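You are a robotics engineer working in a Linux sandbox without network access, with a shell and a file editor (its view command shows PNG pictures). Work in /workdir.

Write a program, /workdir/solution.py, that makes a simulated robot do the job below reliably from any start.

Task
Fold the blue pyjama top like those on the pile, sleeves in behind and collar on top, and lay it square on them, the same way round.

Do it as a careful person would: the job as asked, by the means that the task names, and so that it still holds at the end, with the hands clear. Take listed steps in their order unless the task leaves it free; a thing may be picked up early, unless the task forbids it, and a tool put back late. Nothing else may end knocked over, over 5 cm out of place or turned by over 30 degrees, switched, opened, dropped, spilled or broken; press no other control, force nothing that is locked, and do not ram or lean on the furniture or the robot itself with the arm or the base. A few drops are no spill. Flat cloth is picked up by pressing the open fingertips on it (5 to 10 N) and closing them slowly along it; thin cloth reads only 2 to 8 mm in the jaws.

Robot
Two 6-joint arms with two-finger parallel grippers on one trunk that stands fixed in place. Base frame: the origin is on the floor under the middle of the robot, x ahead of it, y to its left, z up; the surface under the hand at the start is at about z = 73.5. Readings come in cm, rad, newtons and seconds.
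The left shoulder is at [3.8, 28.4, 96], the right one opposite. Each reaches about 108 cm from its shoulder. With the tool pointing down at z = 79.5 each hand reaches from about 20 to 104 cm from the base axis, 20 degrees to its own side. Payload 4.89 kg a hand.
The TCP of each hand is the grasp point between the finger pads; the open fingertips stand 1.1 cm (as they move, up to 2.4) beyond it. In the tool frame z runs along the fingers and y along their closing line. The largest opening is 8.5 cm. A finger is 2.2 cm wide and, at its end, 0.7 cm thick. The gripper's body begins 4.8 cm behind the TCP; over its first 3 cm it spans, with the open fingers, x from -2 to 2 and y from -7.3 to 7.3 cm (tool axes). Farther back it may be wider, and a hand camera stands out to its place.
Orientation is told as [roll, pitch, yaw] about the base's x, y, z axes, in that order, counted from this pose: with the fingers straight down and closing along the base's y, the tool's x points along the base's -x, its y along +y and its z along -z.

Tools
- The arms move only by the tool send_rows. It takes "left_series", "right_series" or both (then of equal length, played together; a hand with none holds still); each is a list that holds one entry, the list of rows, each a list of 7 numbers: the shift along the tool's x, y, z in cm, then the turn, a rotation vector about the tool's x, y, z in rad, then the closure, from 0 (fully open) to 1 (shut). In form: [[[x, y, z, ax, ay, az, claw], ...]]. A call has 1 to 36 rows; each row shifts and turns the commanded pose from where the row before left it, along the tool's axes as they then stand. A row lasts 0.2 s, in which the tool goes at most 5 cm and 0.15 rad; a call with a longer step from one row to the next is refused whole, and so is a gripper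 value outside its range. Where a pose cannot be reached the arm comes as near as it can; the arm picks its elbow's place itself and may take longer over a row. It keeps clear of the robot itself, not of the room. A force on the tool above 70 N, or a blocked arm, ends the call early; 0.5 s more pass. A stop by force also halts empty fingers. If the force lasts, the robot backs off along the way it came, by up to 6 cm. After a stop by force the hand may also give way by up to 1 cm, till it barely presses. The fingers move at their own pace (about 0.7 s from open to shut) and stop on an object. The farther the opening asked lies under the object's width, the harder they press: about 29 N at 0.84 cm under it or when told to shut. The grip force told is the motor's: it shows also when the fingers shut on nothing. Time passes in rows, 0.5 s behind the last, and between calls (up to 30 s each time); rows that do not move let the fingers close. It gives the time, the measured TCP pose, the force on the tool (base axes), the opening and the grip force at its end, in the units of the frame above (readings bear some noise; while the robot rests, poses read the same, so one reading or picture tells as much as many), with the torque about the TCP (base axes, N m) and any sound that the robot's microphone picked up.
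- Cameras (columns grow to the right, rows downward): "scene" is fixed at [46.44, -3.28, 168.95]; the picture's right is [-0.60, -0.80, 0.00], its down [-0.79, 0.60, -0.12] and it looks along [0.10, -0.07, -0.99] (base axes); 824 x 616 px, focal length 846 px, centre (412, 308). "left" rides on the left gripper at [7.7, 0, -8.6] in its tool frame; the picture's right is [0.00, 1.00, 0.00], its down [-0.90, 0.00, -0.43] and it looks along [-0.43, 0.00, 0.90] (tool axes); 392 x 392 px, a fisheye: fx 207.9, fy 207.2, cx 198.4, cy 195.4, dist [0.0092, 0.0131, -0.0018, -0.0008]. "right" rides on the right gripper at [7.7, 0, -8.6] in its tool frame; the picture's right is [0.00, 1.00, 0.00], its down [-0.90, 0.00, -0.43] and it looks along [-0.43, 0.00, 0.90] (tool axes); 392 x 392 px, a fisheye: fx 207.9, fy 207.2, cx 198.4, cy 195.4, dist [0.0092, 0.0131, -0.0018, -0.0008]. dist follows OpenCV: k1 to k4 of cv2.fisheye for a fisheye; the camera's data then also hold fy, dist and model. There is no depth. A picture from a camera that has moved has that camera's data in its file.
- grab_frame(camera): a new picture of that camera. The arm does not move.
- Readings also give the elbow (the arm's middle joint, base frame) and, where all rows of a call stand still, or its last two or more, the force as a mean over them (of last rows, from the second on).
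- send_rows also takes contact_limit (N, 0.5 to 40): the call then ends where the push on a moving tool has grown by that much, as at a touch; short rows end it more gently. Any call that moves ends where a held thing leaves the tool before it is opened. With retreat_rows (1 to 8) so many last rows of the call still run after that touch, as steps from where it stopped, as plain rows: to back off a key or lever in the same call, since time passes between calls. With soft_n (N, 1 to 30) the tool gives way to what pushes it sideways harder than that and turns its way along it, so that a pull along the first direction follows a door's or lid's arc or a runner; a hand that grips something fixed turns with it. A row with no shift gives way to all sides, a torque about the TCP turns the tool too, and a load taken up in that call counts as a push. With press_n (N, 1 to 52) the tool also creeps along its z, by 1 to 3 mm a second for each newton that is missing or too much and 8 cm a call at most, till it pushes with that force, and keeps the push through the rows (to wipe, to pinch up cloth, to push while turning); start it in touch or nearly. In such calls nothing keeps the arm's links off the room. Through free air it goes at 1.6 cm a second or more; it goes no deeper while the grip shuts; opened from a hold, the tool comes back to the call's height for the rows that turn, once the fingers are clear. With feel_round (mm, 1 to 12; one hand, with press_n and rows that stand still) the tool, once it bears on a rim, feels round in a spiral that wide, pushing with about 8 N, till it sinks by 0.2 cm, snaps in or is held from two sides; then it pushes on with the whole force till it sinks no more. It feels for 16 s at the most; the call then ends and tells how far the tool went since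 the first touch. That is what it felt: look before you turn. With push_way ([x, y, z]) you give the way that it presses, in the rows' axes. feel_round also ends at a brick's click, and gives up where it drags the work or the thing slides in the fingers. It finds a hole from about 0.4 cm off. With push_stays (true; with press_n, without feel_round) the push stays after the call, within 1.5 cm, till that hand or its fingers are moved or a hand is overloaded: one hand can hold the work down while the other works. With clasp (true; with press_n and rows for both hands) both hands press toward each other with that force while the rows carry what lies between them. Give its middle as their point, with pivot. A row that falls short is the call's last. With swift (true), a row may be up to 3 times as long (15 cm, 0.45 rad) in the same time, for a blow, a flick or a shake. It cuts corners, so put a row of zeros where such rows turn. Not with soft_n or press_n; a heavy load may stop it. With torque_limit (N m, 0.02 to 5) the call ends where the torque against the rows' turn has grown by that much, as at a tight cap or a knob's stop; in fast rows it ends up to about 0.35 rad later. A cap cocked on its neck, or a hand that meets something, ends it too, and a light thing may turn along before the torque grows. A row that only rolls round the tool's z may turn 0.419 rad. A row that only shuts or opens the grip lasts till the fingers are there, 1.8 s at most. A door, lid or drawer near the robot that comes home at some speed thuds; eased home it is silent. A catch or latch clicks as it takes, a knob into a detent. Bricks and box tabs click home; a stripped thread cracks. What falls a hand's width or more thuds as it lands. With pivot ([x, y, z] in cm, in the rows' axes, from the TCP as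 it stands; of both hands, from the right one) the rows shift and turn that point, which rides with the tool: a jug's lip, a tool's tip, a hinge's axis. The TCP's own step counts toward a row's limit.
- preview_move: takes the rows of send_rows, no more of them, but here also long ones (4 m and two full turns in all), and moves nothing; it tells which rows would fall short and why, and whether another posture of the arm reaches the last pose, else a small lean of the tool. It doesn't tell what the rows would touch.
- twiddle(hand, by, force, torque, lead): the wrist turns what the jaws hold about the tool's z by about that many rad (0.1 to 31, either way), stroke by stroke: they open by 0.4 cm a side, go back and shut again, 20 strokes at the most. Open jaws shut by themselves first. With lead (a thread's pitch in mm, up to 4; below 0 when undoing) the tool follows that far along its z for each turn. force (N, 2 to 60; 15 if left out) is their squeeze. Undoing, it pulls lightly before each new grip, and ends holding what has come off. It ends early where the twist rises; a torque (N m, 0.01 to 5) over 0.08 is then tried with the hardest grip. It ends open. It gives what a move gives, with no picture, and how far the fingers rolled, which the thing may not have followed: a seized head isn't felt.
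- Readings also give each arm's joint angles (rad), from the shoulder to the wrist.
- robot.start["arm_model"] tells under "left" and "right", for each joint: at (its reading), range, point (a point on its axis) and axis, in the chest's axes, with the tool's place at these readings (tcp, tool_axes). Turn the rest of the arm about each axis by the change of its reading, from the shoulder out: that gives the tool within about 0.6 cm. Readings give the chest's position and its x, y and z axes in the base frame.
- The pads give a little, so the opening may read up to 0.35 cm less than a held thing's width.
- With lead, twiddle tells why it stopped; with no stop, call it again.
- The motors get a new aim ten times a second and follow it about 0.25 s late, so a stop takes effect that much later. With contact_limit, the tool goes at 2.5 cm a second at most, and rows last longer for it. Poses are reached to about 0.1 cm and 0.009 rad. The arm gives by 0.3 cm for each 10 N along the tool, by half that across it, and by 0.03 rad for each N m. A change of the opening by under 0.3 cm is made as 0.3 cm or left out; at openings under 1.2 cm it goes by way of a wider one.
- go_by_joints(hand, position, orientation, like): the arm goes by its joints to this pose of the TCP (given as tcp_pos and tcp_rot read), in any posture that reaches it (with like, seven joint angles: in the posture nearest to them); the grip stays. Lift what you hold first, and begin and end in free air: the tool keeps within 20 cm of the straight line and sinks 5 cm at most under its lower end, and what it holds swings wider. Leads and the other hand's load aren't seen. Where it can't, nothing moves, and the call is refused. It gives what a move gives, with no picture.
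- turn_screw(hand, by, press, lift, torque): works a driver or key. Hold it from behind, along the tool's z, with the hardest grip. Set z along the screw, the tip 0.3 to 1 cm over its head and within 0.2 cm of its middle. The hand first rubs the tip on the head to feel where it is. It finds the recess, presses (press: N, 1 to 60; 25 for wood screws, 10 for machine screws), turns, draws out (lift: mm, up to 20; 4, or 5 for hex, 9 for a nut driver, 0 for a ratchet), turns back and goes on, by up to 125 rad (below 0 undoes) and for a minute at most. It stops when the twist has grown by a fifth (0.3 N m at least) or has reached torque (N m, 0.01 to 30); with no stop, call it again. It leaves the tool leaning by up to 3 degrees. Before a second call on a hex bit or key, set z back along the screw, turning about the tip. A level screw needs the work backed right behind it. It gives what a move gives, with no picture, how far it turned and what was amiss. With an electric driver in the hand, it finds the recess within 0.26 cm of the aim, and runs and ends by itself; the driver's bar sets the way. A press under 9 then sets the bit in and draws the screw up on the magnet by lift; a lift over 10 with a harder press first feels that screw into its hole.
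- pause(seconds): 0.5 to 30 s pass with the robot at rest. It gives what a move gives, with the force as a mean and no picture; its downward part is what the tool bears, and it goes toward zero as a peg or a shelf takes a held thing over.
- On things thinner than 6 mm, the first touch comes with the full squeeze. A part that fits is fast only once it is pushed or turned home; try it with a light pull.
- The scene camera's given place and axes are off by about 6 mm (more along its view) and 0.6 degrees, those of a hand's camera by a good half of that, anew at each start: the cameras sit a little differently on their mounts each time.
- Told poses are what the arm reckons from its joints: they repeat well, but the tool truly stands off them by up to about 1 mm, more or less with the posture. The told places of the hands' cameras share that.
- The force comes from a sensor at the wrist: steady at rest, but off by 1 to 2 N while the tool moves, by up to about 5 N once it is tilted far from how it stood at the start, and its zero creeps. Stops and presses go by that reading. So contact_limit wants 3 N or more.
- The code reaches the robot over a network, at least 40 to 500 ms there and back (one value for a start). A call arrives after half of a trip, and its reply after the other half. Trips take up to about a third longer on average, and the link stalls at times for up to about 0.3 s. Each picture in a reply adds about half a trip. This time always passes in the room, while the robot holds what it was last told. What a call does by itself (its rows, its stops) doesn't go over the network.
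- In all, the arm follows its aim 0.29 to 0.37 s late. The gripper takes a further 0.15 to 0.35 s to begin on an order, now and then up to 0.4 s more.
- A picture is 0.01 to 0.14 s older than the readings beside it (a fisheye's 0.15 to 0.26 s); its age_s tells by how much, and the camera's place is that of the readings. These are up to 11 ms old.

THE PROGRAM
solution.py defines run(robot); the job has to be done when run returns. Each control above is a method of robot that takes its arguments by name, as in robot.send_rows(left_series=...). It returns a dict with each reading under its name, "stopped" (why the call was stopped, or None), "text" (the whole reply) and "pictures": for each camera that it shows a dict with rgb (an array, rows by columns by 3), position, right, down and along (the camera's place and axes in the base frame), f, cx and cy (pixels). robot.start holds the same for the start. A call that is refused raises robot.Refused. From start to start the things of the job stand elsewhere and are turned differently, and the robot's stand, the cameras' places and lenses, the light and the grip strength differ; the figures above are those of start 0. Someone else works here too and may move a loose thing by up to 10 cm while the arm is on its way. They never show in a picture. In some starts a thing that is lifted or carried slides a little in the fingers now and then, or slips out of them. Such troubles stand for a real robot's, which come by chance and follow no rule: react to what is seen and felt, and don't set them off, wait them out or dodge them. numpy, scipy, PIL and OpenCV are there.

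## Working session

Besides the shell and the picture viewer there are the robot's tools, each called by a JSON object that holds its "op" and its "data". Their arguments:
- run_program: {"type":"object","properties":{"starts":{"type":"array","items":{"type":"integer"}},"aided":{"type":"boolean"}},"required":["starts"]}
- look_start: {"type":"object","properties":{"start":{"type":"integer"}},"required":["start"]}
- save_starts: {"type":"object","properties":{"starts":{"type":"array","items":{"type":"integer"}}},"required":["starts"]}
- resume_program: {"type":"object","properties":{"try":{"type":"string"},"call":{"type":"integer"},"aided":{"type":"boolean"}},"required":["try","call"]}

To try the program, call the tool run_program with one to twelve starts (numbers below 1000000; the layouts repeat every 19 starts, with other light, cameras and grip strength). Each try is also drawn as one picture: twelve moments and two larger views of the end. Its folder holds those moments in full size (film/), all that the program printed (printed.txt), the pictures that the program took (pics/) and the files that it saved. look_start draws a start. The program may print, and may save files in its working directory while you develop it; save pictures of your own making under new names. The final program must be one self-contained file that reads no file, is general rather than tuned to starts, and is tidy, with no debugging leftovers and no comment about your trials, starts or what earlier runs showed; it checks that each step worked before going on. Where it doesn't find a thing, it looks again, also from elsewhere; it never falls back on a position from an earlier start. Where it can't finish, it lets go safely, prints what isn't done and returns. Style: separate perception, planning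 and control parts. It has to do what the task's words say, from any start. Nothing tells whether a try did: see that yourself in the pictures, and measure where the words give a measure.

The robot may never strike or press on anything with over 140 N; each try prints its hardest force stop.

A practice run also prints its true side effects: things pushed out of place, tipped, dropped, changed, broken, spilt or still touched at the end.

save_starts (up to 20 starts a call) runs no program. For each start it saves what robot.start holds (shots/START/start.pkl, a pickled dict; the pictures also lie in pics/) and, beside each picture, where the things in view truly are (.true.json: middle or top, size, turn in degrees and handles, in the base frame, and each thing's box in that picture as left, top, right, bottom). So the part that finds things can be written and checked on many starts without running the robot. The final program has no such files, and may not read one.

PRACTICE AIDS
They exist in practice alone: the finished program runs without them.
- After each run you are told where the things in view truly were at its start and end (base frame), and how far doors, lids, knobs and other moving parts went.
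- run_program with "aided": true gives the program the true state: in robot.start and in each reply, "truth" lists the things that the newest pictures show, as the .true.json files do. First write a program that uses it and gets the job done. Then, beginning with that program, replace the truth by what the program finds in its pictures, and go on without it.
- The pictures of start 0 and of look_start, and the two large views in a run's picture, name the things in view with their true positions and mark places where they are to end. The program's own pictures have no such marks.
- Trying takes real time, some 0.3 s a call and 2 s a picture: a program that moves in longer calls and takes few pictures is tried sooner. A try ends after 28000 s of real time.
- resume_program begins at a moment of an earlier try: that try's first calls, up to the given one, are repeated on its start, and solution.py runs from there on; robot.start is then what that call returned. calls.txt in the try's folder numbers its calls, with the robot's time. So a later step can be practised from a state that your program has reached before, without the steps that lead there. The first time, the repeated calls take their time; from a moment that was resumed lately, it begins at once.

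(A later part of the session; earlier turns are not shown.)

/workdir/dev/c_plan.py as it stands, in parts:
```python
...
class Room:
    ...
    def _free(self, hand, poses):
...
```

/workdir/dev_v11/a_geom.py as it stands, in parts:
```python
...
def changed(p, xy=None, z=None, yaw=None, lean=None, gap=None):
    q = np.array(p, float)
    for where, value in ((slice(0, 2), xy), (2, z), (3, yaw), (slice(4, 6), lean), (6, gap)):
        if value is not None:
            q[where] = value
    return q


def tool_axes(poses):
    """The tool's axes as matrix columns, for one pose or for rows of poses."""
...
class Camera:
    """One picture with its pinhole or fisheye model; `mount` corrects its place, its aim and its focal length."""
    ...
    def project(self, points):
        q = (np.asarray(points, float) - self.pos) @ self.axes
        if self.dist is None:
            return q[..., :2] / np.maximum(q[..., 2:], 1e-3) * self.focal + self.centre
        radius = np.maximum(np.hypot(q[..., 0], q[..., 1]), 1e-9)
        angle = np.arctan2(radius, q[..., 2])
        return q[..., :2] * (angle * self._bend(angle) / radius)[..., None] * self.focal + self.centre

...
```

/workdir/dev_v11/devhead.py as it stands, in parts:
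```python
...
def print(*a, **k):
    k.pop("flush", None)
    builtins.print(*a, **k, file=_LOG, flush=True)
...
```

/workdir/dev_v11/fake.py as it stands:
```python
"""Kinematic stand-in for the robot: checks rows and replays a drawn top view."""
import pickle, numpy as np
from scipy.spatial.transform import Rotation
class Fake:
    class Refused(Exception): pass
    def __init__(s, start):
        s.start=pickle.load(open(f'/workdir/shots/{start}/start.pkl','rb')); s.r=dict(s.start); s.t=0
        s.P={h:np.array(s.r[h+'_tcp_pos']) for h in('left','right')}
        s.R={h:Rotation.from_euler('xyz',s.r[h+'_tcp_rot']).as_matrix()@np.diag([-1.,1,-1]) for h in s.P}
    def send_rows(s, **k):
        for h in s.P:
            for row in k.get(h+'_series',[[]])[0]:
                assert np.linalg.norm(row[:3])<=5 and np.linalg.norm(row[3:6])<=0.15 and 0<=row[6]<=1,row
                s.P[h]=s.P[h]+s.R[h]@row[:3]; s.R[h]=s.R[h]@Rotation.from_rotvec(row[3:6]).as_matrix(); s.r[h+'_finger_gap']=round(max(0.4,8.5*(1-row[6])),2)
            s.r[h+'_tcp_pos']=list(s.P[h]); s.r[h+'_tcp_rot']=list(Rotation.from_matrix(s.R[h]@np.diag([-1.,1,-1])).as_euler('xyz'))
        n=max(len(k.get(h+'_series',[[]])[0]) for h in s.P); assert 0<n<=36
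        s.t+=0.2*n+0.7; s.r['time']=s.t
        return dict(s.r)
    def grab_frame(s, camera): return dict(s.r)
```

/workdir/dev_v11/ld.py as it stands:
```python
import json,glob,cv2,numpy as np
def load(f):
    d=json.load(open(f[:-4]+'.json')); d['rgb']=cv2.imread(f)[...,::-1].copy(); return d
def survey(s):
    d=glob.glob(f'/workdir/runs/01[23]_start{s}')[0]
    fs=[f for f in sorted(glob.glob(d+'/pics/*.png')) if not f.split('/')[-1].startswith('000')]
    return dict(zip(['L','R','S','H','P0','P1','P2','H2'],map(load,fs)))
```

```bash
cd /workdir/dev; cat e_job.py
```

```text
# --------------------------------------------------------------------------- the job

class Eyes:
    """Takes the hands' cameras to where they see the table, the pile and the top."""

    STANDS = (((50, 5), (50, -58)), ((62, 20), (52, -85)), ((62, -8), (36, -92)))

    def __init__(self, arms, room):
        self.arms, self.room = arms, room
        self.where = None

    def look(self, spot, height, z, yaw=0.0, slant=0.0, hand="right"):
        self.arms.travel({hand: self.room.viewpoint(hand, spot, height, yaw, slant)}, settle=2)
        return TopView(self.arms.picture(hand), z)

    def survey(self):
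        """Finds the table with the things on it, the pile and the loose top."""
        cameras, places = [], []
        for stands in self.STANDS:
            self.arms.travel({hand: self.room.eased(hand, pose(xy, TABLE_Z + 48, gap=JAW))
                              for hand, xy in zip(HANDS, stands)}, settle=2)
            cameras += [self.arms.picture(hand) for hand in HANDS]
            try:
                self.room.furnish(Table(cameras))
            except Missed:
                continue
            for camera in cameras[-2:]:
                for shape in TopView(camera, TABLE_Z + 3).shapes(self.room.table.top(3.0)):
                    if shape.whole and all(distance(shape.centre, other.centre) > 12 for other in places):
                        places.append(shape)
            if len(places) >= 2 and any(self._measure_pile(shape.centre)
                                        for shape in sorted(places, key=squareness, reverse=True)):
                break
        else:
            raise Trouble("the pile and the loose top were not both found")
        self.where = max(places, key=lambda shape: (distance(shape.centre, self.room.pile.centre) > 15, shape.area)).centre
        for polygon in self.room.table.things:
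            spot = min(rim(polygon), key=lambda point: distance(point, self.where))
            hand = min(HANDS, key=lambda h: distance(self.room.arms[h].base[:2], spot))
            cameras.append(self.look(spot, 36, TABLE_Z, hand=hand).camera)
        self.room.furnish(Table(cameras))

    def _folded_top(self, spot, z, height=31, yaw=0.0, slant=0.0):
        view = self.look(spot, height, z, yaw, slant)
        shapes = [shape for shape in view.shapes() if looks_folded(shape) and distance(shape.centre, spot) < 15]
        return (view.camera, shapes[0]) if shapes else None

    def _measure_pile(self, spot):
        """Looks at the pile from several sides, which also tells its height and how the camera sits."""
        z = TABLE_Z + 3.4
        for _ in range(2):
            first = self._folded_top(spot, z)
            if first is None:
                return False
            spot, moon = first[1].centre, first[1].mark_places()[0]
            views = [self._folded_top(spot, z, 33, slant=slant) for slant in (0.5, -0.5)]
            views += [self._folded_top(spot - 6.0 * direction(yaw), z, yaw=yaw) for yaw in (-1.9, 1.3)]
            views = [view for view in views if view and distance(view[1].mark_places()[0], moon) < 2.0]
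            if len(views) >= 3:
                self.arms.mount["right"], z = triangulate(*zip(first, *views), z)
                print("MOUNT", len(views), self.arms.mount["right"] * [1, 1, 1, 57, 57, 57, 100], "%.2f" % z); pickle.dump([v[0].data for v in [first] + views], open("calib.pkl", "wb"))  #DEV
                break
        return self.check_pile(spot, z + 0.8)

    def check_pile(self, spot, top):
        """Measures where the pile lies now; tells whether it was found."""
        seen = self._folded_top(spot, top - 0.8)
        if seen:
            self.room.pile = Pile(seen[1], top)
            P = self.room.pile; print("PILE", P.centre, "%.1f" % np.degrees(heading(P.frame.up)), "%.1f x %.1f top %.1f" % (P.length, P.width, top), [(x["centre"], x.get("yaw")) for x in truth(self.arms.last_frame, "folded pyjama top")])  #DEV
        return seen is not None

    def pile_top(self):
        """The outline of the pile together with what lies on it."""
        pile = self.room.pile
        view = self.look(pile.centre, 34, pile.top + 0.3)
        shapes = [shape for shape in view.shapes() if pile.block.beside(shape.points).min() < 0]
        if not shapes:
            raise Trouble("the pile is not to be seen")
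        SEEN(self, view, shapes[0])  #DEV
        return shapes[0]

    def top(self, height=40, z=TABLE_Z + 0.3):
        """The outline of the loose top, looked for where it was last and then all over the table."""
        table, spot = self.room.table, self.where
        elsewhere = [np.array([table.near + 25, y]) for y in (-15, -50, 10, -80)]
        for attempt in range(7):
            view = self.look(spot, height + 2 * min(attempt, 3), z)
            shapes = [shape for shape in view.shapes(table.top(8.0) & ~self.room.pile.hidden(view)) if shape.area > 180]
            if shapes:
                shape = min(shapes, key=lambda s: distance(s.centre, spot))
                if shape.whole and distance(shape.centre, spot) < 12:
                    self.where = shape.centre
                    SEEN(self, view, shape)  #DEV
                    return shape
                spot = shape.centre
            elif elsewhere:
                spot = elsewhere.pop(0)
        raise Hidden("the loose top is not to be seen")


class Job:
    """Spreads the top face down, folds its sides in and its shoulders over, and draws it onto the pile."""

    ATTEMPTS = 3

    def __init__(self, robot):
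        self.room = Room(robot.start)
        self.arms = Arms(robot, self.room)
        self.eyes = Eyes(self.arms, self.room)
        self.site, self.landing, self.last_held, self.towed = None, None, [], False

    def approach(self, shape, alternatives):
        """Brings the fingers over the cloth for the first list of strokes that the arms can do; returns the plan."""
        plan = next(filter(None, map(self.room.assign, alternatives)), None)
        if plan is None:
            raise OutOfReach("the arms cannot reach the cloth where they would have to")
        MARK(self.eyes, plan)  #DEV
        self.arms.hover(plan)
        hand = max(plan)
        if has_moved(shape, TopView(self.arms.picture(hand), shape.z, jaws_open=False), plan[hand][0].spot):
            raise Missed("the top has been moved")
        return plan

    def take(self, shape, alternatives):
        """Pinches the cloth, and returns the hands' paths."""
        plan = self.approach(shape, alternatives)
        self.arms.pinch(plan)
        return {hand: poses for hand, (_, poses) in plan.items()}

    def move(self, shape, alternatives, opening=1.8):
        """Takes the cloth, carries it and lets go. A miss shows in the next look, so it is only reported."""
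        try:
            paths = self.take(shape, alternatives)
        except Missed as reason:
            print("Trying again: %s." % reason)
            return False
        held = self.arms.carry(paths)
        self.arms.release(paths, opening)
        return held

    def fetch(self, shape):
        """Brings the top to the landing with one hand."""
        corners = sorted(loose_corners(shape), key=lambda corner: -corner[3])
        self.move(shape, ([fetch(loose_grip(shape, corner), self.landing)] for corner in corners))
        self.eyes.where = self.landing.at(20.0)

    def clear_pile(self):
        """Lifts the top off the pile by the corner that stands out most, and brings it to the landing."""
        pile, shape = self.room.pile, self.eyes.pile_top()
        corner = shape.outline[np.argmax(np.linalg.norm(shape.outline - pile.centre, axis=1))]
        inward = unit(pile.centre - corner)
        height = (pile.top - TABLE_Z + 0.3) * (pile.block.beside(corner + 5.5 * inward) < 0.5)
        self.move(shape, [[fetch(Grip(corner + 3.0 * inward, inward, opening=4.5, height=height), self.landing)]])
        self.eyes.check_pile(pile.centre, pile.top)
        self.eyes.where = self.landing.at(20.0)

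    def find_top(self):
        try:
            return self.eyes.top()
        except Hidden:
            if not self.towed:
                raise
        self.clear_pile()
        return self.eyes.top()

    def stretch_out(self, shape):
        """Hangs the heap up by its two outermost corners, draws it taut and lays it down away from the robot."""
        pairs = outermost_pairs(shape, self.last_held)[:3]
        paths = self.take(shape, (heap_stretch(shape, pair, self.landing, shift) for pair in pairs for shift in (0, 5, -5)))
        self.arms.carry({hand: path[:4] for hand, path in paths.items()}, step=4.8)
        between = paths["left"][4][:2] - paths["right"][4][:2]
        wider = unit(between) * (self.arms.stretch() - np.linalg.norm(between)) / 2
        paths = {hand: [self.room.eased(hand, changed(p, xy=p[:2] + side * wider)) for p in paths[hand][3:]]
                 for hand, side in zip(HANDS, (1, -1))}
        self.arms.carry(paths)
        self.arms.release(paths)
        self.last_held, self.eyes.where = [path[-1][:2] for path in paths.values()], self.landing.at(20.0)

    def lay_by_hem(self, top, hem):
        """Lifts the top by its hem and lays it down with its face below; returns the way that its collar then points."""
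        for frame in stages(self.room, self.site, -hem[0].up if top.face_up() else hem[0].up):
            strokes = hem_lift(hem, top.face_up(), frame)
            if self.room.assign(strokes):
                self.eyes.where = frame.at(21.0)
                return frame.up if self.move(top.shape, [strokes]) else None
        raise OutOfReach("the arms cannot reach the hem")

    def draw_aside(self, top, side):
        """Draws the flat top to the left into the site, or to the right toward the landing; tells whether it could.

        A sleeve that lies under the other side is freed first, and the draw pulls it out.
        """
        frames = [self.site] if side > 0 else landings(self.room, self.site)
        stations = side_stations(self.room.table, top.shape, top.frame, side)
        try:
            if not top.sleeve_out(-side) and self.room.assign([sleeve_lift(top, -side)]):
                print("PEEL", -side)  #DEV
                self.move(top.shape, [[sleeve_lift(top, -side)]])
            self.move(top.shape, (side_draw(top, side, stations, frame) for frame in frames))
        except OutOfReach:
            return False
        self.eyes.where = frames[0].at(21.0)
        return True

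    def lies_flat(self, top):
        """Whether it lies smooth and face down, in or near the site."""
        hanging = excess(self.room.table.near + 1.0 - top.frame.origin[0]) * 3
        along, across = self.site.of(top.frame.origin)
        print("FLAT", top.frame.origin, "%.2f" % heading(top.frame.up), "L %.1f w %.1f flat %.3f marks %d" % (top.length, top.width, top.flatness(), len(top.shape.marks)), top.shape.sleeve_tip(top.frame, 1), top.shape.sleeve_tip(top.frame, -1))  #DEV
        return (not top.shape.marks and top.flatness() > 0.85 and top.length > TOP_LENGTH - 1.8 - hanging
                and top.frame.up @ self.site.up > 0.97 and abs(along) < 5.0 and -18.0 < across < 5.0)

    def spread(self):
        """Lays the top flat and face down in the site, with its sleeves out, and returns its measures."""
        expected, hem_lifts, returns = None, 0, 0
        for _ in range(30):
            shape = self.find_top()
            hem = find_hem(shape, expected)
            top, expected = hem and Garment(shape, hem[0].up, 22.0), self.site.up
            try:
                if top and self.lies_flat(top):
                    side = 1 if self.site.of(top.frame.origin)[1] < -3.5 else -1
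                    returns += side < 0
                    if side < 0 and (all(map(top.sleeve_out, (1, -1))) or returns > 2) or not self.draw_aside(top, side):
                        return top
                elif top and hem_lifts < 4:
                    hem_lifts += 1
                    expected = self.lay_by_hem(top, hem)
                else:
                    hem_lifts = 0
                    self.stretch_out(shape)
            except OutOfReach:
                self.fetch(shape)
            except Missed as reason:
                print("Trying again: %s." % reason)
        raise Trouble("the top could not be spread flat")

    def smooth_shoulders(self, top):
        """Slides out the dent that lifting a shoulder may leave, and returns the top as it then lies."""
        for least in (0.15, 0.45, 0.6):
            side = max((-1, 1), key=top.dent)
            print("DENT %.2f %.2f" % (top.dent(-1), top.dent(1)), top.frame.origin, "%.3f" % heading(top.frame.up))  #DEV
            if top.dent(side) < least:
                break
            try:
                self.arms.slide(self.approach(top.shape, [[smoothing(top, side)]]))
            except (Missed, OutOfReach) as reason:
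                print("Could not smooth a shoulder: %s." % reason)
            top = Garment(self.eyes.top(), top.frame.up, 22.0)
        return top

    def fold_side(self, frame, shape, side):
        """Turns one side with its sleeve in, and returns the top's frame and outline after that."""
        width = self.room.pile.width
        for _ in range(4):
            stations = [station for station in side_stations(self.room.table, shape, frame, side)
                        if side * frame.of(shape.edge(frame.at(station), side * frame.across))[1] > width / 2 + 3.0]
            if not stations:
                return frame, shape
            self.move(shape, (side_fold(shape, frame, side, width, some)
                              for hands in (2, 1) for some in itertools.combinations(stations, hands)))
            before, shape = shape, self.eyes.top()
            frame = followed(frame, before, shape, -side)
            print("SIDE", side, extents(frame.of(shape.points), np.arange(3, 40, 4), 0)[:, (side + 1) // 2])  #DEV
        raise Spoilt("a side does not stay folded in")

    def free_shoulders(self, strip):
        """Slides the strip back where it lies too close to a thing for the fingers, and returns it as it then lies."""
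        for _ in range(2):
            if cramp(self.room, strip) < 0.4:
                break
            print("CRAMP %.1f" % cramp(self.room, strip), strip.frame.at(strip.length))  #DEV
            try:
                self.arms.slide(self.approach(strip.shape, [slide_back(self.room, strip)]))
            except (Missed, OutOfReach) as reason:
                print("Could not slide the top back: %s." % reason)
            strip = Garment(self.eyes.top(), strip.frame.up, 34.0)
        return strip

    def fold_over(self, frame, shape):
        """Brings the shoulders over the hem, and returns the packet."""
        for _ in range(3):
            strip = self.free_shoulders(Garment(shape, frame.up, 34.0))
            print("STRIP", strip.frame.origin, "%.2f L %.1f w %.1f" % (heading(strip.frame.up), strip.length, strip.width))  #DEV
            self.move(strip.shape, [collar_fold(self.room, strip, self.room.pile.length + 0.1)])
            self.eyes.where = strip.frame.at(12.0)
            shape = self.eyes.top(30, TABLE_Z + 1.5)
            if np.ptp(frame.of(shape.points)[:, 0]) < 0.85 * TOP_LENGTH:
                packet = Packet(shape, -frame.up)
                print("PACKET", packet.frame.origin, "%.2f L %.1f w %.1f" % (heading(packet.frame.up), packet.length, packet.width), "marks", packet.marks.mean(0), packet.faults(self.room.pile))  #DEV
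                if len(packet.marks) < 5:
                    raise Spoilt("the front of the folded top is not on top")
                return packet
            shape = self.eyes.top()
        raise Spoilt("the shoulders do not stay folded over")

    def fold(self):
        top = self.smooth_shoulders(self.spread())
        frame, shape = top.frame, top.shape
        for side in (-1, 1):
            frame, shape = self.fold_side(frame, shape, side)
        return self.fold_over(frame, shape)

    def goal(self, packet):
        return Frame(self.room.pile.frame.at(-packet.length / 2), self.room.pile.frame.up)

    def stack(self, packet):
        """Draws the packet onto the pile. Where the fingers miss or lose it, it is looked for and taken anew."""
        for _ in range(3):
            self.eyes.check_pile(self.room.pile.centre, self.room.pile.top)
            self.towed = True
            if self.move(packet.shape, Tow(self.room, packet, self.goal(packet)).climbs(), 2.4):
                return packet
            shape = self.eyes.top(30, TABLE_Z + 1.5)
            frame = packet.found_in(shape, shape.centre)
            packet = frame and Packet(shape, frame.up)
            if not packet or packet.faults(self.room.pile):
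                break
        raise Spoilt("the folded top did not get onto the pile")

    def set_square(self, packet):
        """Checks how the packet lies on the pile, and pulls it into place if it is off."""
        pile, goal = self.room.pile, self.goal(packet)
        for pulls_left in (2, 1, 0):
            shape = self.eyes.pile_top()
            frame = packet.found_in(shape, goal.at(*packet.marks[0]))
            STACKED(self, packet, frame, goal, shape)  #DEV
            if frame is None:
                raise Spoilt("the top does not lie smooth on the pile")
            frame = beside(frame, -Tow.SHEAR)
            off = max(pile.overhang(shape), packet.miss(frame, goal) - 0.7)
            pulls = nudges(packet, frame, goal, pile) if off > 2.7 and pulls_left else []
            if not pulls:
                break
            try:
                self.move(shape, pulls, 2.4)
            except OutOfReach:
                break
        if off > 2.9:
            raise Spoilt("the top does not lie square on the pile")

    def attempt(self, last):
        """Folds the top and stacks it. A poor fold is undone, except in the last attempt."""
        packet = self.fold()
        faults = packet.faults(self.room.pile)
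        if faults and not last:
            raise Spoilt(faults[0])
        self.set_square(self.stack(packet))
        SIDEVIEWS(self)  #DEV
        if faults:
            raise Trouble("the top is not folded neatly: " + faults[0])

    def run(self):
        self.eyes.survey()
        self.site = choose_site(self.room)
        self.landing = landings(self.room, self.site)[0]
        T = self.room.table; print("SITE", self.site.origin, heading(self.site.up), "table", np.array([T.near, T.far, T.left]), [(t.min(0), t.max(0)) for t in T.things])  #DEV
        for _ in range(self.ATTEMPTS - 1):
            try:
                return self.attempt(last=False)
            except (Spoilt, Missed) as reason:
                print("Starting over: %s." % reason)
        return self.attempt(last=True)


def run(robot):
    job = Job(robot)
    try:
        job.run()
    except (Trouble, robot.Refused) as reason:
        print("Not done: %s." % reason)
        job.arms.let_go()
    job.arms.park()
```

```bash
cd /workdir/dev; sed -n 70,215p c_plan.py
```

```text
    def fits(self, hand, wish):
        return self._free(hand, wish)[0][0] > 0.5

    def eased(self, hand, wish):
        """The pose itself, or the one with the nearest lean that leaves the arm room."""
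        poses = np.array([wish] + [changed(wish, lean=lean) for lean in self.LEANS])
        return poses[np.argmin(((poses - wish) ** 2).sum(1) + shortage(self._free(hand, poses)[0]))]

    def viewpoint(self, hand, spot, height, yaw=0.0, slant=0.0):
        """A pose within reach from which the hand's camera looks down on `spot`, or at it from one side."""
        base = self.arms[hand].base[:2]
        out = spot + 0.12 * height * direction(yaw) - base
        lean = min(0.4, excess(np.linalg.norm(out) - 74.0) / 35)
        place = base + unit(out) * np.clip(np.linalg.norm(out), 34.0, 74.0 + 22 * lean)
        aside = perp(unit(out))
        return self.eased(hand, pose(place + height * np.sin(slant) * aside, TABLE_Z + height * np.cos(slant), yaw,
                                     slant * aside - lean * unit(out), JAW))

    def _options(self, hand, grip, point, yaw, pinching):
        """The poses that may serve at one way point, with their costs and the arm's links."""
        xy, z, turn, wish = point
        leans = np.vstack([wish, self.LEANS])
        if pinching:
            leans = np.outer(self.TILTS, perp(grip.closing)) + np.clip(wish @ grip.closing, -0.1, 0.1) * grip.closing
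        poses = np.array([pose(xy, z, yaw + turn, lean, pinching * (grip.opening + 2 * grip.sweep)) for lean in leans])
        if z < TABLE_Z + 11:
            slant = np.linalg.norm(leans, axis=1)
            poses[:, :2] += TIP * np.sinc(slant / np.pi)[:, None] * leans
            poses[:, 2] -= TIP * (1 - np.cos(slant)) - 0.9 * np.sin(slant)
        room, links = self._free(hand, poses)
        cost = ((leans - wish) ** 2).sum(1) + shortage(room)
        best = np.argsort(cost)[:16]
        return poses[best], cost[best], [part[best] for part in links]

    def _cheapest(self, options):
        """The best leans along the way, given both hands' options at each way point, by dynamic programming."""
        total, trails, before = None, None, None
        for (lp, lc, ll), (rp, rc, rl) in zip(options["left"], options["right"]):
            i, j = np.indices((len(lp), len(rp))).reshape(2, -1)
            cost = lc[i] + rc[j] + shortage(link_gap([a[i] for a in ll], [a[j] for a in rl]) - 2.5)
            leans = np.hstack([lp[i, 4:6], rp[j, 4:6]])
            if total is None:
                total, trails = cost, [[pair] for pair in zip(lp[i], rp[j])]
            else:
                steps = total + 0.5 * ((leans[:, None] - before) ** 2).sum(-1)
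                total = cost + steps.min(1)
                trails = [trails[k] + [pair] for k, pair in zip(steps.argmin(1), zip(lp[i], rp[j]))]
            before = leans
        trail = trails[int(total.argmin())]
        return float(total.min()), {hand: [pair[k] for pair in trail] for k, hand in enumerate(HANDS)}

    def _choices(self, hand, stroke, twists):
        """The few cheapest ways for one hand to do a stroke, each as (grip, options at the way points)."""
        found = []
        for twist in twists:
            grip = stroke.grip.twisted(twist)
            for yaw in heading(grip.closing) + np.pi * (np.arange(-2, 2) + 0.5):
                way = [self._options(hand, grip, point, yaw, i == 0)
                       for i, point in enumerate([grip.way_point()] + stroke.way)]
                found.append((sum(options[1][0] for options in way) + abs(twist), grip, way))
        found.sort(key=lambda choice: choice[0])
        return [choice[1:] for choice in found[:1 + min(len(twists), 3)] if choice[0] < 30]

    def _best(self, strokes, twists):
        count = 1 + len(strokes[0].way)
        idle = {hand: [(PARKED[hand][None], np.zeros(1), self.arms[hand].links(PARKED[hand]))] * count for hand in HANDS}
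        best, plan = np.inf, None
        for order in itertools.permutations(HANDS, len(strokes)):
            for choice in itertools.product(*(self._choices(hand, stroke, twists) for hand, stroke in zip(order, strokes))):
                cost, paths = self._cheapest({**idle, **{hand: way for hand, (_, way) in zip(order, choice)}})
                cost += 0.01 * sum(abs(path[0][3]) for path in paths.values())
                cost += sum(distance(grip.closing, stroke.grip.closing) for (grip, _), stroke in zip(choice, strokes))
                if cost < best and self.margin({hand: path[:1] + path for hand, path in paths.items()}) > 0:
                    best, plan = cost, {hand: (grip, paths[hand]) for hand, (grip, _) in zip(order, choice)}
        print("PLAN twists %d cost %.2f" % (len(twists), best) + ("/%.1f" % max(min(distance(g.closing, s.grip.closing) for s in strokes) for g, _ in plan.values()) if plan and len(twists) > 1 else ""))  #DEV
        return best, plan

    def assign(self, strokes):
        """Returns {hand: (grip, poses)} for one or two strokes at once, or None; cramped grips are turned."""
        found = self._best(strokes, [0.0])
        if found[0] > 6.0:
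            found = min(found, self._best(strokes, [0.0, 0.45, -0.45, 0.9, -0.9]), key=lambda f: f[0])
        return found[1]

    def strain(self, points):
        """For each hand, a rough cost of working at these points, too near to its shoulder or too far."""
        spans = np.array([np.linalg.norm(points - self.arms[hand].base[:2], axis=-1) for hand in HANDS])
        return 0.04 * excess(33.0 - spans) ** 2 + 0.025 * excess(spans - 81.0) ** 2 + 0.1 * excess(spans - 86.0) ** 2

    def clearance(self, xy):
        """How far this place is from the nearest thing on the table."""
        return min([block.beside(xy) for block in self.things] + [np.inf])

    def crowding(self, points, wish):
        """A cost for cloth at these points coming nearer than `wish` to the things on the table."""
        return sum(excess(wish - block.beside(points).min()) ** 2 for block in self.things)

    def unfitness(self, frame, pairs, clearance=5.0):
        """A cost for the top lying flat in this frame, with both hands at work at each pair of its places."""
        cloth = frame.at(*rim(PATTERN).T)
        strain = self.strain(frame.at(*np.moveaxis(np.array(pairs, float), -1, 0)))
        return (np.minimum(strain[0, :, 0] + strain[1, :, 1], strain[0, :, 1] + strain[1, :, 0]).sum()
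                + 2.0 * self.crowding(cloth, 0.3) + 0.03 * self.crowding(cloth, 4.5)
                + 0.5 * excess(clearance - self.pile.block.beside(cloth).min()) ** 2
                + excess(max(self.table.near + 0.5, 23.0) - cloth[:, 0].min()) ** 2
                + excess(cloth[:, 1].max() + 1.0 - self.table.left) ** 2)


def beside(frame, aside, ahead=0.0):
    return Frame(frame.at(ahead, -aside), frame.up)


def landings(room, site):
    """Where the top may first be laid flat: well on the table, and right of the site so that a sleeve can roll out."""
    ahead = np.clip(room.table.near + 1.0 - site.origin[0], 0.0, 1.0)
    frames = [beside(site, aside, ahead) for aside in (12.0, 9.0, 6.5)]
    return [frame for frame in frames[:-1] if room.pile.block.beside(frame.at(*rim(PATTERN).T)).min() > 0] + frames[-1:]


def choose_site(room):
    """The frame in which the top is to lie while it is folded: clear of all else and within both hands' reach."""
    left, right, hem = [(3, 14), (32, 22)], [(3, -14), (32, -22)], [(2, 13), (2, -13)]
    folds = [left, right, [(40, 7.5), (40, -7.5)], [(1, 7.5), (1, -7.5)]]

    def cost(site):
        return (room.unfitness(site, folds) + room.unfitness(beside(site, 12.0), [left, hem, [(33, 20), (33, -20)]], 0.0)
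                + 0.3 * room.crowding(site.at(41.0, np.array([7.5, -7.5])), 3.5)
                + 0.5 * excess(room.arms["right"].base[1] + 4.0 - site.at(*right[0])[1]) ** 2
                + 0.004 * excess(46.0 - abs(site.at(10.0)[1] - room.pile.centre[1])) ** 2
                + 0.03 * excess(room.table.near + 6.0 - site.origin[0]) ** 2 + 4.0 * (heading(site.up) + 0.05) ** 2)

    return min((Frame((room.table.near + back, y), direction(angle)) for angle in (-0.3, -0.2, -0.1, 0.0, 0.1)
                for back in np.arange(-1.0, 15.0) for y in np.arange(-30.0, 15.0, 2.0)), key=cost)


def stages(room, site, up):
    """Frames to lay a top in whose collar points along `up`: landing and site, or a stage on the turn toward them."""
    turn = wrap(heading(site.up) - heading(up))
    if abs(turn) < 1.7:
        yield from landings(room, site) + [site]
    middles = [site.at(22.0) + (x, y) for x in (-4, 0, 4) for y in range(-12, 25, 4)]
    for part in (1.55, 1.2) if abs(turn) > 1.7 else (abs(turn) / 2,):
        ups = [direction(heading(up) + way * part) for way in (1, -1) if way * turn > 0 or abs(turn) > 2.8]
        frames = [Frame(middle - 22.0 * way, way) for middle in middles for way in ups]
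        yield min(frames, key=lambda frame: room.unfitness(frame, [[(2, 13), (2, -13)], [(44, 13), (44, -13)]])
                  + room.crowding(frame.at(0.0, np.array([13.0, -13.0])), 7.0))
```

```bash
cd /workdir; grep -n -B6 -A14 "did not get" runs/032_start216/log.txt | cut -c1-520 | head -70; echo; grep -n -B8 -A5 -i "stop\|force" runs/032_start208/log.txt | cut -c1-400 | head -60
```

```text
(no output)
```

```bash
cd /workdir; ls runs/032_start216; tail -25 runs/032_start216/printed.txt | cut -c1-400; tail -22 runs/032_start216/calls.txt | cut -c1-300; grep -n "DEV\|def LOG" dev/mk.sh; cat dev/mk.sh; grep -n "def LOG" -A25 dev/*.py | head -50
```

```text
calib.pkl
calls.txt
cam_1.pkl
cam_2.pkl
cam_3.pkl
cam_4.pkl
cam_5.pkl
cam_6.pkl
cam_7.pkl
film
film.png
log.txt
o_1.png
o_2.png
o_3.png
o_4.png
o_5.png
o_6.png
o_7.png
pics
printed.txt
solution.py
Starting over: an arm did not get to its place.
Starting over: an arm did not get to its place.
Not done: an arm did not get to its place.
93 208.4 s send_rows
94 209.4 s send_rows
95 214.1 s send_rows
96 214.1 s grab_frame
97 221.0 s send_rows
98 221.1 s grab_frame
99 225.0 s send_rows
100 226.6 s send_rows
101 227.9 s send_rows
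102 230.9 s send_rows
103 236.0 s send_rows
104 237.9 s send_rows
105 239.3 s send_rows
106 240.5 s send_rows
107 242.3 s send_rows
108 243.3 s send_rows
109 244.3 s send_rows
110 245.3 s send_rows
111 246.3 s send_rows
112 247.7 s send_rows
113 248.7 s send_rows
114 249.7 s send_rows
#!/bin/bash
cd /workdir/dev; cat "$@" > /workdir/solution.py; python3 -m py_compile /workdir/solution.py && echo built
dev/devhead.py:10:def LOG(arms, rows, arrived, options):
dev/devhead.py-11-    L = arms.reading
dev/devhead.py-12-    print("  mv t=%.1f w=%.0f n=%d" % (L["time"], time.time() - _T0, len(next(iter(rows.values())))), options or "",
dev/devhead.py-13-          *[f"| {h[0]} {arms.measured(h)[:6]} g{L[h+'_finger_gap']} F{L[h+'_force']}" for h in rows],
dev/devhead.py-14-          "" if arrived or options else "SHORT " + str([l for l in L["text"].split("\n") if "short" in l or "stopped" in l]))
dev/devhead.py-15-def SAVE(tag, view, centre, marks=(), half=32):
dev/devhead.py-16-    c = np.round(to_cells(centre)).astype(int); n = int(half / CELL)
dev/devhead.py-17-    im = np.pad(view.image, ((n, n), (n, n), (0, 0)))[c[0]:c[0] + 2 * n, c[1]:c[1] + 2 * n]
dev/devhead.py-18-    im = np.clip(cv2.resize(np.ascontiguousarray(im[::-1, ::-1, ::-1]), None, fx=2, fy=2, interpolation=cv2.INTER_CUBIC), 0, 255).astype(np.uint8)
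dev/devhead.py-19-    for m in marks:
dev/devhead.py-20-        m = np.atleast_2d(m)
dev/devhead.py-21-        q = np.round((2 * n - 1 - (to_cells(m) - c + n))[:, ::-1] * 2).astype(np.int32)
dev/devhead.py-22-        if len(q) == 1: cv2.circle(im, tuple(map(int, q[0])), 4, (0, 0, 255), 1)
dev/devhead.py-23-        else: cv2.polylines(im, [q], len(q) > 2, (0, 255, 0), 1)
dev/devhead.py-24-    cv2.imwrite(f"o_{tag}.png", im)
dev/devhead.py-25-    pickle.dump(view.camera.data, open(f"cam_{tag}.pkl", "wb"))
dev/devhead.py-26-def truth(r, name="blue pyjama top"):
dev/devhead.py-27-    return [x for x in (r.get("truth") or []) if x["name"] == name]
dev/devhead.py-28-_N = [0]
dev/devhead.py-29-def TRUE(frame):
dev/devhead.py-30-    return [(x["own_corners"], x["neck"], x["top_z"]) for x in truth(frame)]
dev/devhead.py-31-def SEEN(eyes, view, shape):
dev/devhead.py-32-    _N[0] += 1; eyes.dev = (str(_N[0]), view, shape.centre)
dev/devhead.py-33-    print("VIEW", _N[0], "area %.0f" % shape.area, shape.centre, TRUE(eyes.arms.last_frame))
dev/devhead.py-34-    SAVE(*eyes.dev)
dev/devhead.py-35-def MARK(eyes, plan):
```

```bash
cd /workdir; tail -16 runs/032_start216/log.txt | cut -c1-900; wc -l runs/032_start216/log.txt; cat runs/032_start216/calls.txt | tail -14
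```

```text
  mv t=174.7 w=38 n=1  | l [ 33.83 -18.41  80.26  -1.72   0.05   0.3 ] g1.5 F[0.0, 0.0, 0.0] | r [ 31.75 -31.99  80.26   1.42   0.05   0.3 ] g1.5 F[0.0, 0.0, 0.0] 
  mv t=179.2 w=38 n=19  | l [ 38.   40.  113.5  -0.   -0.   -0. ] g8.5 F[0.0, 0.0, 0.0] | r [ 53.94 -28.49 113.5   -0.    -0.    -0.  ] g8.5 F[0.0, 0.0, 0.0] 
VIEW 7 area 781 [ 48.19 -28.29] []
STRIP [ 27.15 -25.17] -0.15 L 43.5 w 18.4
INSET 0.0 drawn 9.6
PLAN twists 1 cost 1.32
  mv t=183.9 w=43 n=20  | l [ 67.19 -23.74  83.37  -1.72  -0.     0.25] g4.1 F[0.0, 0.0, 0.0] | r [ 65.1  -38.03  83.37   1.43   0.09  -0.01] g4.1 F[0.0, 0.0, 0.0] 
  mv t=185.6 w=43 n=5 {'contact_limit': 10.0} | l [ 67.19 -23.74  76.37  -1.72   0.09  -0.01] g4.1 F[0.0, 0.0, 0.0] | r [ 65.1  -38.03  76.37   1.43   0.09  -0.01] g4.1 F[0.0, 0.0, 0.0] 
  mv t=186.9 w=43 n=3 {'press_n': 7.0} | l [ 67.19 -23.74  76.37  -1.72   0.09  -0.01] g4.1 F[0.0, 0.0, 0.0] | r [ 65.1  -38.03  76.37   1.43   0.09  -0.01] g4.1 F[0.0, 0.0, 0.0] 
  mv t=188.2 w=43 n=3 {'press_n': 7.0} | l [ 67.19 -23.74  76.37  -1.72   0.09  -0.01] g4.1 F[0.0, 0.0, 0.0] | r [ 65.1  -38.03  76.37   1.43   0.09  -0.01] g4.1 F[0.0, 0.0, 0.0] 
  mv t=189.5 w=43 n=3 {'press_n': 7.0} | l [ 67.19 -23.74  76.37  -1.72   0.09  -0.01] g4.1 F[0.0, 0.0, 0.0] | r [ 65.1  -38.03  76.37   1.43   0.09  -0.01] g4.1 F[0.0, 0.0, 0.0] 
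  mv t=190.6 w=43 n=2 {'press_n': 7.0} | l [ 65.17 -23.44  76.37  -1.72   0.09  -0.01] g0.4 F[0.0, 0.0, 0.0] | r [ 63.07 -37.73  76.37   1.43   0.09  -0.01] g0.4 F[0.0, 0.0, 0.0] 
  mv t=195.3 w=43 n=20  | l [ 37.89 -18.73  77.67  -1.72  -0.65   0.38] g0.4 F[0.0, 0.0, 0.0] | r [ 36.52 -33.63  77.84   1.43  -0.25   0.43] g0.4 F[0.0, 0.0, 0.0] 
  mv t=196.4 w=43 n=2  | l [ 37.3  -18.61  77.67  -1.72  -0.65   0.38] g1.8 F[0.0, 0.0, 0.0] | r [ 35.95 -33.43  77.84   1.43  -0.25   0.43] g1.8 F[0.0, 0.0, 0.0] 
  mv t=197.7 w=43 n=3  | l [ 34.25 -17.21  80.23  -1.72  -0.65   0.38] g1.8 F[0.0, 0.0, 0.0] | r [ 34.18 -31.63  80.91   1.43  -0.25   0.43] g1.8 F[0.0, 0.0, 0.0] 
  mv t=202.2 w=43 n=19  | l [ 38.   40.  113.5  -0.   -0.   -0. ] g8.5 F[0.0, 0.0, 0.0] | r [ 42.63 -26.91 103.5   -0.     0.    -0.  ] g8.5 F[0.0, 0.0, 0.0] 
126 runs/032_start216/log.txt
101 227.9 s send_rows
102 230.9 s send_rows
103 236.0 s send_rows
104 237.9 s send_rows
105 239.3 s send_rows
106 240.5 s send_rows
107 242.3 s send_rows
108 243.3 s send_rows
109 244.3 s send_rows
110 245.3 s send_rows
111 246.3 s send_rows
112 247.7 s send_rows
113 248.7 s send_rows
114 249.7 s send_rows
```

```bash
cd /workdir/dev; cat rp.py; cat ed.py; ls
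```

```text
# rp.py RUN starts : replays a dev-free run's pictures through the dev build, writing log.txt and o_*.png into the run's folder
import os,sys,time,glob
sys.path.insert(0,'/workdir/dev')
from ld import *
from fake import Fake
from multiprocessing import Pool
RUN=sys.argv[1]
SRC=os.environ.get('SRC','/workdir/dev')
src=''.join(open(f'{SRC}/{f}').read() for f in 'a_geom.py devhead.py b_see.py c_plan.py d_ctl.py e_job.py'.split())
def go(S):
    d=f'/workdir/runs/{RUN}_start{S}'; os.chdir(d); open('log.txt','w')
    G={}; exec(src,G); G['SIDEVIEWS']=lambda job:None
    seq=[load(f) for f in sorted(glob.glob(d+'/pics/*.png')) if not f.split('/')[-1].startswith('000')]
    R=Fake(S%19)
    def grab(camera): return dict(pictures={camera:seq.pop(0)})
    R.grab_frame=grab
    try: G['run'](R)
    except Exception as e: return S,repr(e),len(seq)
    return S,'ok',len(seq)
if __name__=='__main__': print(Pool(8).map(go,list(map(int,sys.argv[2].split()))))
def sub(f,a,b,n=1):
    s=open(f).read(); assert s.count(a)>=1,(f,a); s=s.replace(a,b) if n==0 else s.replace(a,b,n); open(f,'w').write(s)
def cut(f,a,b,new):
    s=open(f).read(); i=s.index(a); j=s.index(b,i) if b else len(s); open(f,'w').write(s[:i]+new+s[j:])
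a_geom.py
b_see.py
c_plan.py
cr.py
d_ctl.py
devhead.py
dn.py
dn2.py
e10.py
e11.py
e12.py
e8.py
e9.py
e_job.py
ed.py
fake.py
fin.sh
ld.py
lk.py
mk.sh
old
ortho.py
p1.py
p2.py
p3.py
p4.py
p5.py
p6.py
p7.py
p8.py
pk.py
q1.py
rows.py
rp.py
s1.py
sheet.py
smoke.py
st.py
t10.py
t11.py
t2.py
t3.py
t4.py
t5.py
t6.py
t7.py
t8.py
t9.py
tail.py
th.py
th2.py
tow.pkl
tr.py
tub.py
tw.py
tw2.py
u1.py
u2.py
u3.py
u4.py
u5.py
u6.py
u7.py
u8.py
v1.py
v2.py
v3.py
w1.py
w2.py
w3.py
w4.py
w5.py
w6.py
w7.py
w8.py
w9.py
x_5.py
x_arm.py
x_prev.py
x_sh.py
x_stuck.py
x_tow.py
```

```bash
cd /workdir/dev; cat > rt.py <<'EOF'
# rt.py RUN starts : replays and prints, for every travel, the least margin over the whole route
import os,sys,time,glob
sys.path.insert(0,'/workdir/dev')
from ld import *
from fake import Fake
from multiprocessing import Pool
import numpy as np
SRC=os.environ.get('SRC','/workdir/dev')
src=''.join(open(f'{SRC}/{f}').read() for f in 'a_geom.py devhead.py b_see.py c_plan.py d_ctl.py e_job.py'.split())
def go(a):
    RUN,S=a
    d=f'/workdir/runs/{RUN}_start{S}'; w=f'/tmp/rt/{RUN}_{S}'; os.makedirs(w,exist_ok=True); os.chdir(w); open('log.txt','w')
    G={}; exec(src,G); G['SIDEVIEWS']=lambda job:None; G['SAVE']=lambda *a,**k:None
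    seq=[load(f) for f in sorted(glob.glob(d+'/pics/*.png')) if not f.split('/')[-1].startswith('000')]
    R=Fake(S%19)
    def grab(camera): return dict(pictures={camera:seq.pop(0)})
    R.grab_frame=grab
    out=[]
    old=G['Arms']._route
    def _route(self,goals):
        t=time.time(); r=old(self,goals); t=time.time()-t
        H=G['HANDS']; full={h:[self.aim[h]]+r[h] for h in H}
        rows=G['densify'](full,step=2.0,turn=0.1)
        (a,one),(b,two)=(self.room._free(h,rows[h]) for h in H)
        g=G['link_gap'](one,two)
        out.append((len(out),round(float(g.min()),1),int(g.argmin()),len(g),round(float(min(a.min(),b.min())),1),len(r['left']),round(t,2),full))
        return r
    G['Arms']._route=_route
    try: G['run'](R); e='ok'
    except Exception as x: e=repr(x)
    return RUN,S,e,len(seq),out
if __name__=='__main__':
    jobs=[(r,int(os.path.basename(d).split('start')[1])) for r in sys.argv[1].split() for d in sorted(glob.glob(f'/workdir/runs/{r}_start*'))]
    if len(sys.argv)>2: jobs=[j for j in jobs if str(j[1]) in sys.argv[2].split()]
    np.set_printoptions(precision=2,suppress=True,linewidth=200)
    for RUN,S,e,left,out in Pool(8).imap(go,jobs):
        print(RUN,S,e,left,len(out),'tmax',max(o[6] for o in out),[o[:6] for o in out if o[1]<2.0 or o[4]<-0.5],flush=True)
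        if os.environ.get('V'):
            for o in out:
                if o[1]<1.0:
                    for h in o[7]: print('   ',o[0],h,*o[7][h],sep='\n      ')
EOF
nproc; time V=1 python3 rt.py 032 "216 227"
```

```text
2
032 216 IndexError('pop from empty list') 0 24 tmax 0.06 []
032 227 FileNotFoundError(2, 'No such file or directory') 0 31 tmax 0.04 [(21, -1.6, 28, 32, 1.7, 3)]
   
      21
      left
      [ 38.   40.  113.5   0.   -0.    0.    8.5]
      [ 38.   40.  113.5   0.   -0.    0.    8.5]
      [42.15 -8.8  88.5  -0.02  0.    0.09  3.2 ]
      [42.15 -8.8  83.17 -0.02  0.    0.09  3.2 ]
   
      21
      right
      [ 65.28 -24.   113.5    0.    -0.     0.     8.5 ]
      [ 65.28 -24.   113.5    0.    -0.     0.     8.5 ]
      [70.72 -1.2  88.5  -0.02 -0.5   0.    3.2 ]
      [70.72 -1.2  83.22 -0.02 -0.25  0.    3.2 ]
real	0m35.426s
user	0m51.668s
sys	0m1.402s
```

```bash
cd /workdir/runs/032_start216; ls film; cat printed.txt; head -5 calls.txt; ls pics | tail -4
```

```text
00_0s.png
01_20s.png
02_35s.png
03_58s.png
04_77s.png
05_89s.png
06_110s.png
07_125s.png
08_153s.png
09_189s.png
10_214s.png
11_250s.png
Starting over: an arm did not get to its place.
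Starting over: an arm did not get to its place.
Not done: an arm did not get to its place.
1 2.4 s send_rows
2 2.5 s grab_frame
3 2.6 s grab_frame
4 8.3 s send_rows
5 8.4 s grab_frame
122_right.json
122_right.png
124_right.json
124_right.png
```

View /workdir/runs/032_start216/film.png

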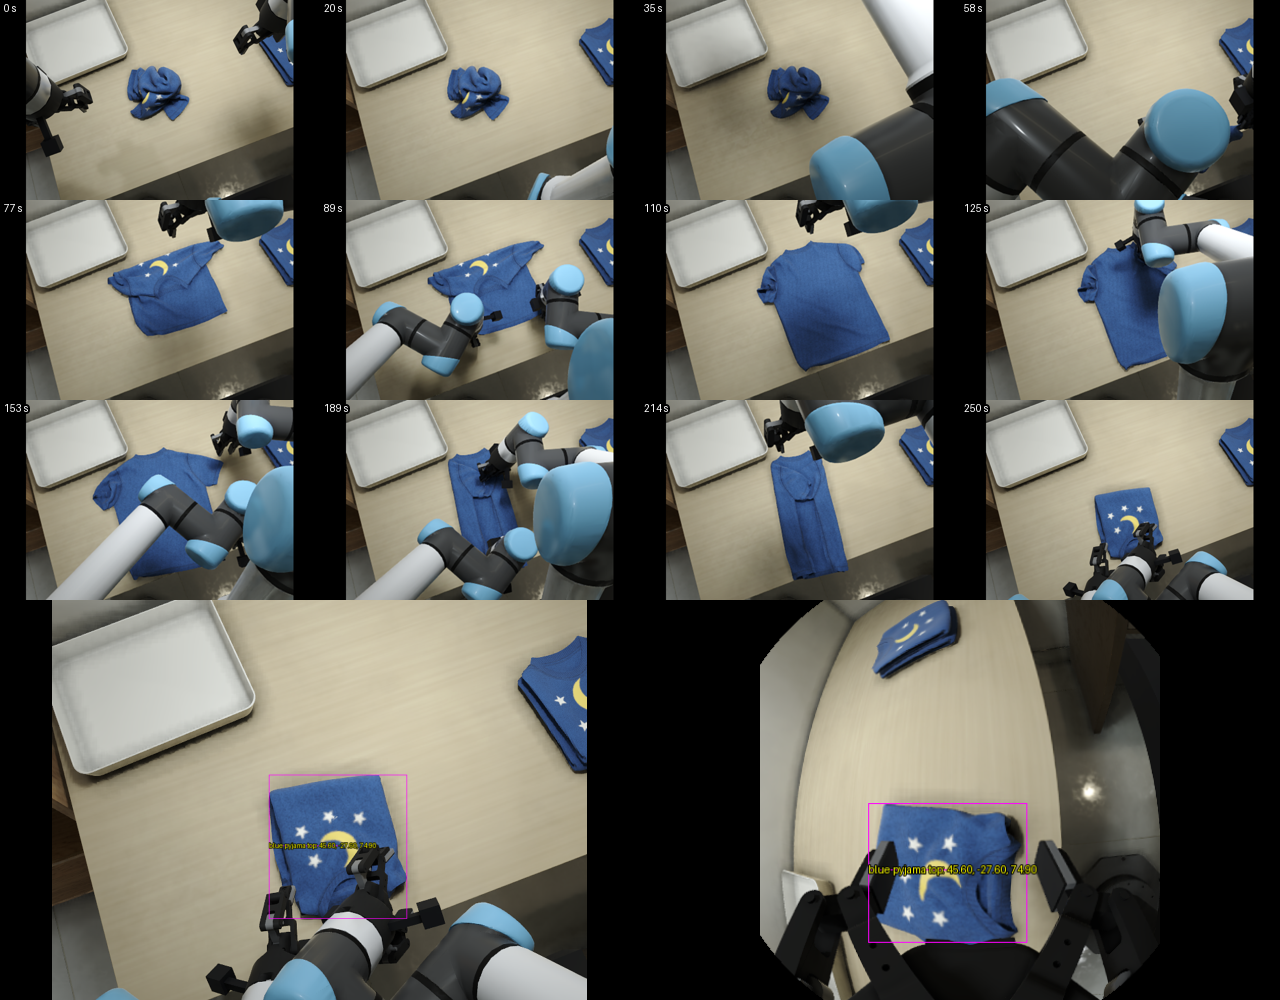

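```bash
cd /workdir/dev; sed -i 's/if o\[1\]<1.0:/if o[1]<1.0 or str(o[0]) in os.environ["V"].split():/; s/Pool(8)/Pool(2)/' rt.py; V="23" python3 rt.py 032 "216"; grep -n "PLAN\|^left\|^right" /tmp/rt/032_216/log.txt | tail -8 | cut -c1-300; cat fake.py
```

```text
032 216 IndexError('pop from empty list') 0 24 tmax 0.05 []
   
      23
      left
      [ 34.25 -17.21  80.23  -1.72  -0.65   0.38   1.8 ]
      [ 34.25 -17.21  88.5   -1.72  -0.65   0.38   1.8 ]
      [ 38.   40.  113.5   0.    0.    0.    8.5]
      [ 38.   40.  113.5   0.    0.    0.    8.5]
   
      23
      right
      [ 34.18 -31.63  80.91   1.43  -0.25   0.43   1.8 ]
      [ 34.18 -31.63  88.5    1.43  -0.25   0.43   1.8 ]
      [ 42.63 -26.91 103.5    0.    -0.     0.     8.5 ]
      [ 42.63 -26.91 103.5    0.    -0.     0.     8.5 ]
38:PLAN twists 1 cost 1.63
51:PLAN twists 1 cost 0.02
53:PLAN twists 1 cost 0.02
63:PLAN twists 1 cost 0.03
77:PLAN twists 1 cost 0.55
90:PLAN twists 1 cost 0.29
104:PLAN twists 1 cost 0.39
116:PLAN twists 1 cost 1.32
"""Kinematic stand-in for the robot: checks rows and replays a drawn top view."""
import pickle, numpy as np
from scipy.spatial.transform import Rotation
class Fake:
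    class Refused(Exception): pass
    def __init__(s, start):
        s.start=pickle.load(open(f'/workdir/shots/{start}/start.pkl','rb')); s.r=dict(s.start); s.t=0
        s.P={h:np.array(s.r[h+'_tcp_pos']) for h in('left','right')}
        s.R={h:Rotation.from_euler('xyz',s.r[h+'_tcp_rot']).as_matrix()@np.diag([-1.,1,-1]) for h in s.P}
    def send_rows(s, **k):
        for h in s.P:
            for row in k.get(h+'_series',[[]])[0]:
                assert np.linalg.norm(row[:3])<=5 and np.linalg.norm(row[3:6])<=0.15 and 0<=row[6]<=1,row
                s.P[h]=s.P[h]+s.R[h]@row[:3]; s.R[h]=s.R[h]@Rotation.from_rotvec(row[3:6]).as_matrix(); s.r[h+'_finger_gap']=round(max(0.4,8.5*(1-row[6])),2)
            s.r[h+'_tcp_pos']=list(s.P[h]); s.r[h+'_tcp_rot']=list(Rotation.from_matrix(s.R[h]@np.diag([-1.,1,-1])).as_euler('xyz'))
        n=max(len(k.get(h+'_series',[[]])[0]) for h in s.P); assert 0<n<=36
        s.t+=0.2*n+0.7; s.r['time']=s.t
        return dict(s.r)
    def grab_frame(s, camera): return dict(s.r)
```

View /workdir/runs/032_start216/film/11_250s.png

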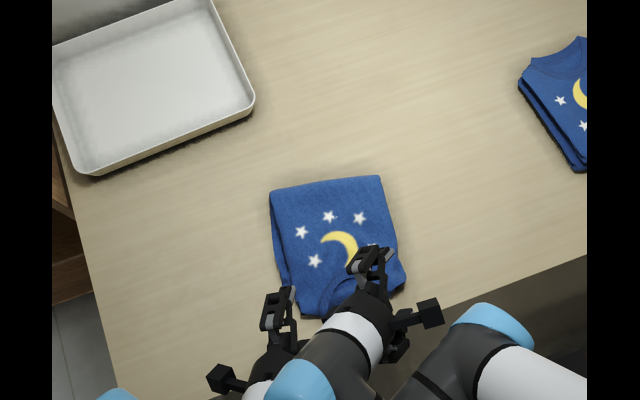

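```bash
cd /workdir/dev; cat > j1.py <<'EOF'
import sys,pickle; sys.path.insert(0,'.')
from ld import *
exec(''.join(open(f).read() for f in 'a_geom.py b_see.py c_plan.py'.split()).replace('#DEV','#'))
np.set_printoptions(precision=2,suppress=True,linewidth=200)
cam=Camera(load('/workdir/runs/032_start216/pics/000_scene.png'))
def px(p): q=cam.project(p); return q*[535/824,400/616]+[52,0]
obs={'left':[(278,295),(222,380)],'right':[(368,255),(430,313)]}
P={'left':np.array([34.25,-17.21,88.5,-1.72,-0.65,0.38,8.5]),'right':np.array([34.18,-31.63,88.5,1.43,-0.25,0.43,8.5])}
def feats(p):
    A=tool_axes(p); s=np.sign(A[0,1])
    return np.array([px(p[:3]+A@[0,s*4.6,0.3]),px(p[:3]+A@[8.3,0,-9.3])])
for h in P:
    for z in (80.5,84.5,88.5): print(h,z,feats(changed(P[h],z=z)).ravel(),obs[h])
    f=lambda v:np.r_[(feats(P[h]+np.r_[v,0])-obs[h]).ravel(),v*[.5,.5,.5,20,20,20]]
    r=optimize.least_squares(f,np.zeros(6)); print(h,P[h]+np.r_[r.x,0],r.fun[:4])
EOF
python3 j1.py
```

```text
left 80.5 [289.75 292.56 230.21 368.91] [(278, 295), (222, 380)]
left 84.5 [288.28 289.32 225.48 369.53] [(278, 295), (222, 380)]
left 88.5 [286.66 285.75 220.2  370.21] [(278, 295), (222, 380)]
left [ 33.99 -16.07  84.69  -1.64  -0.68   0.35   8.5 ] [ 0.84 -0.38 -0.75  0.3 ]
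right 80.5 [379.41 256.07 433.78 292.  ] [(368, 255), (430, 313)]
right 84.5 [382.3  251.21 440.21 288.34] [(368, 255), (430, 313)]
right 88.5 [385.48 245.86 447.4  284.23] [(368, 255), (430, 313)]
right [ 33.59 -28.29  90.57   1.35  -0.36   0.45   8.5 ] [ 0.3   0.59 -0.17 -0.54]
```

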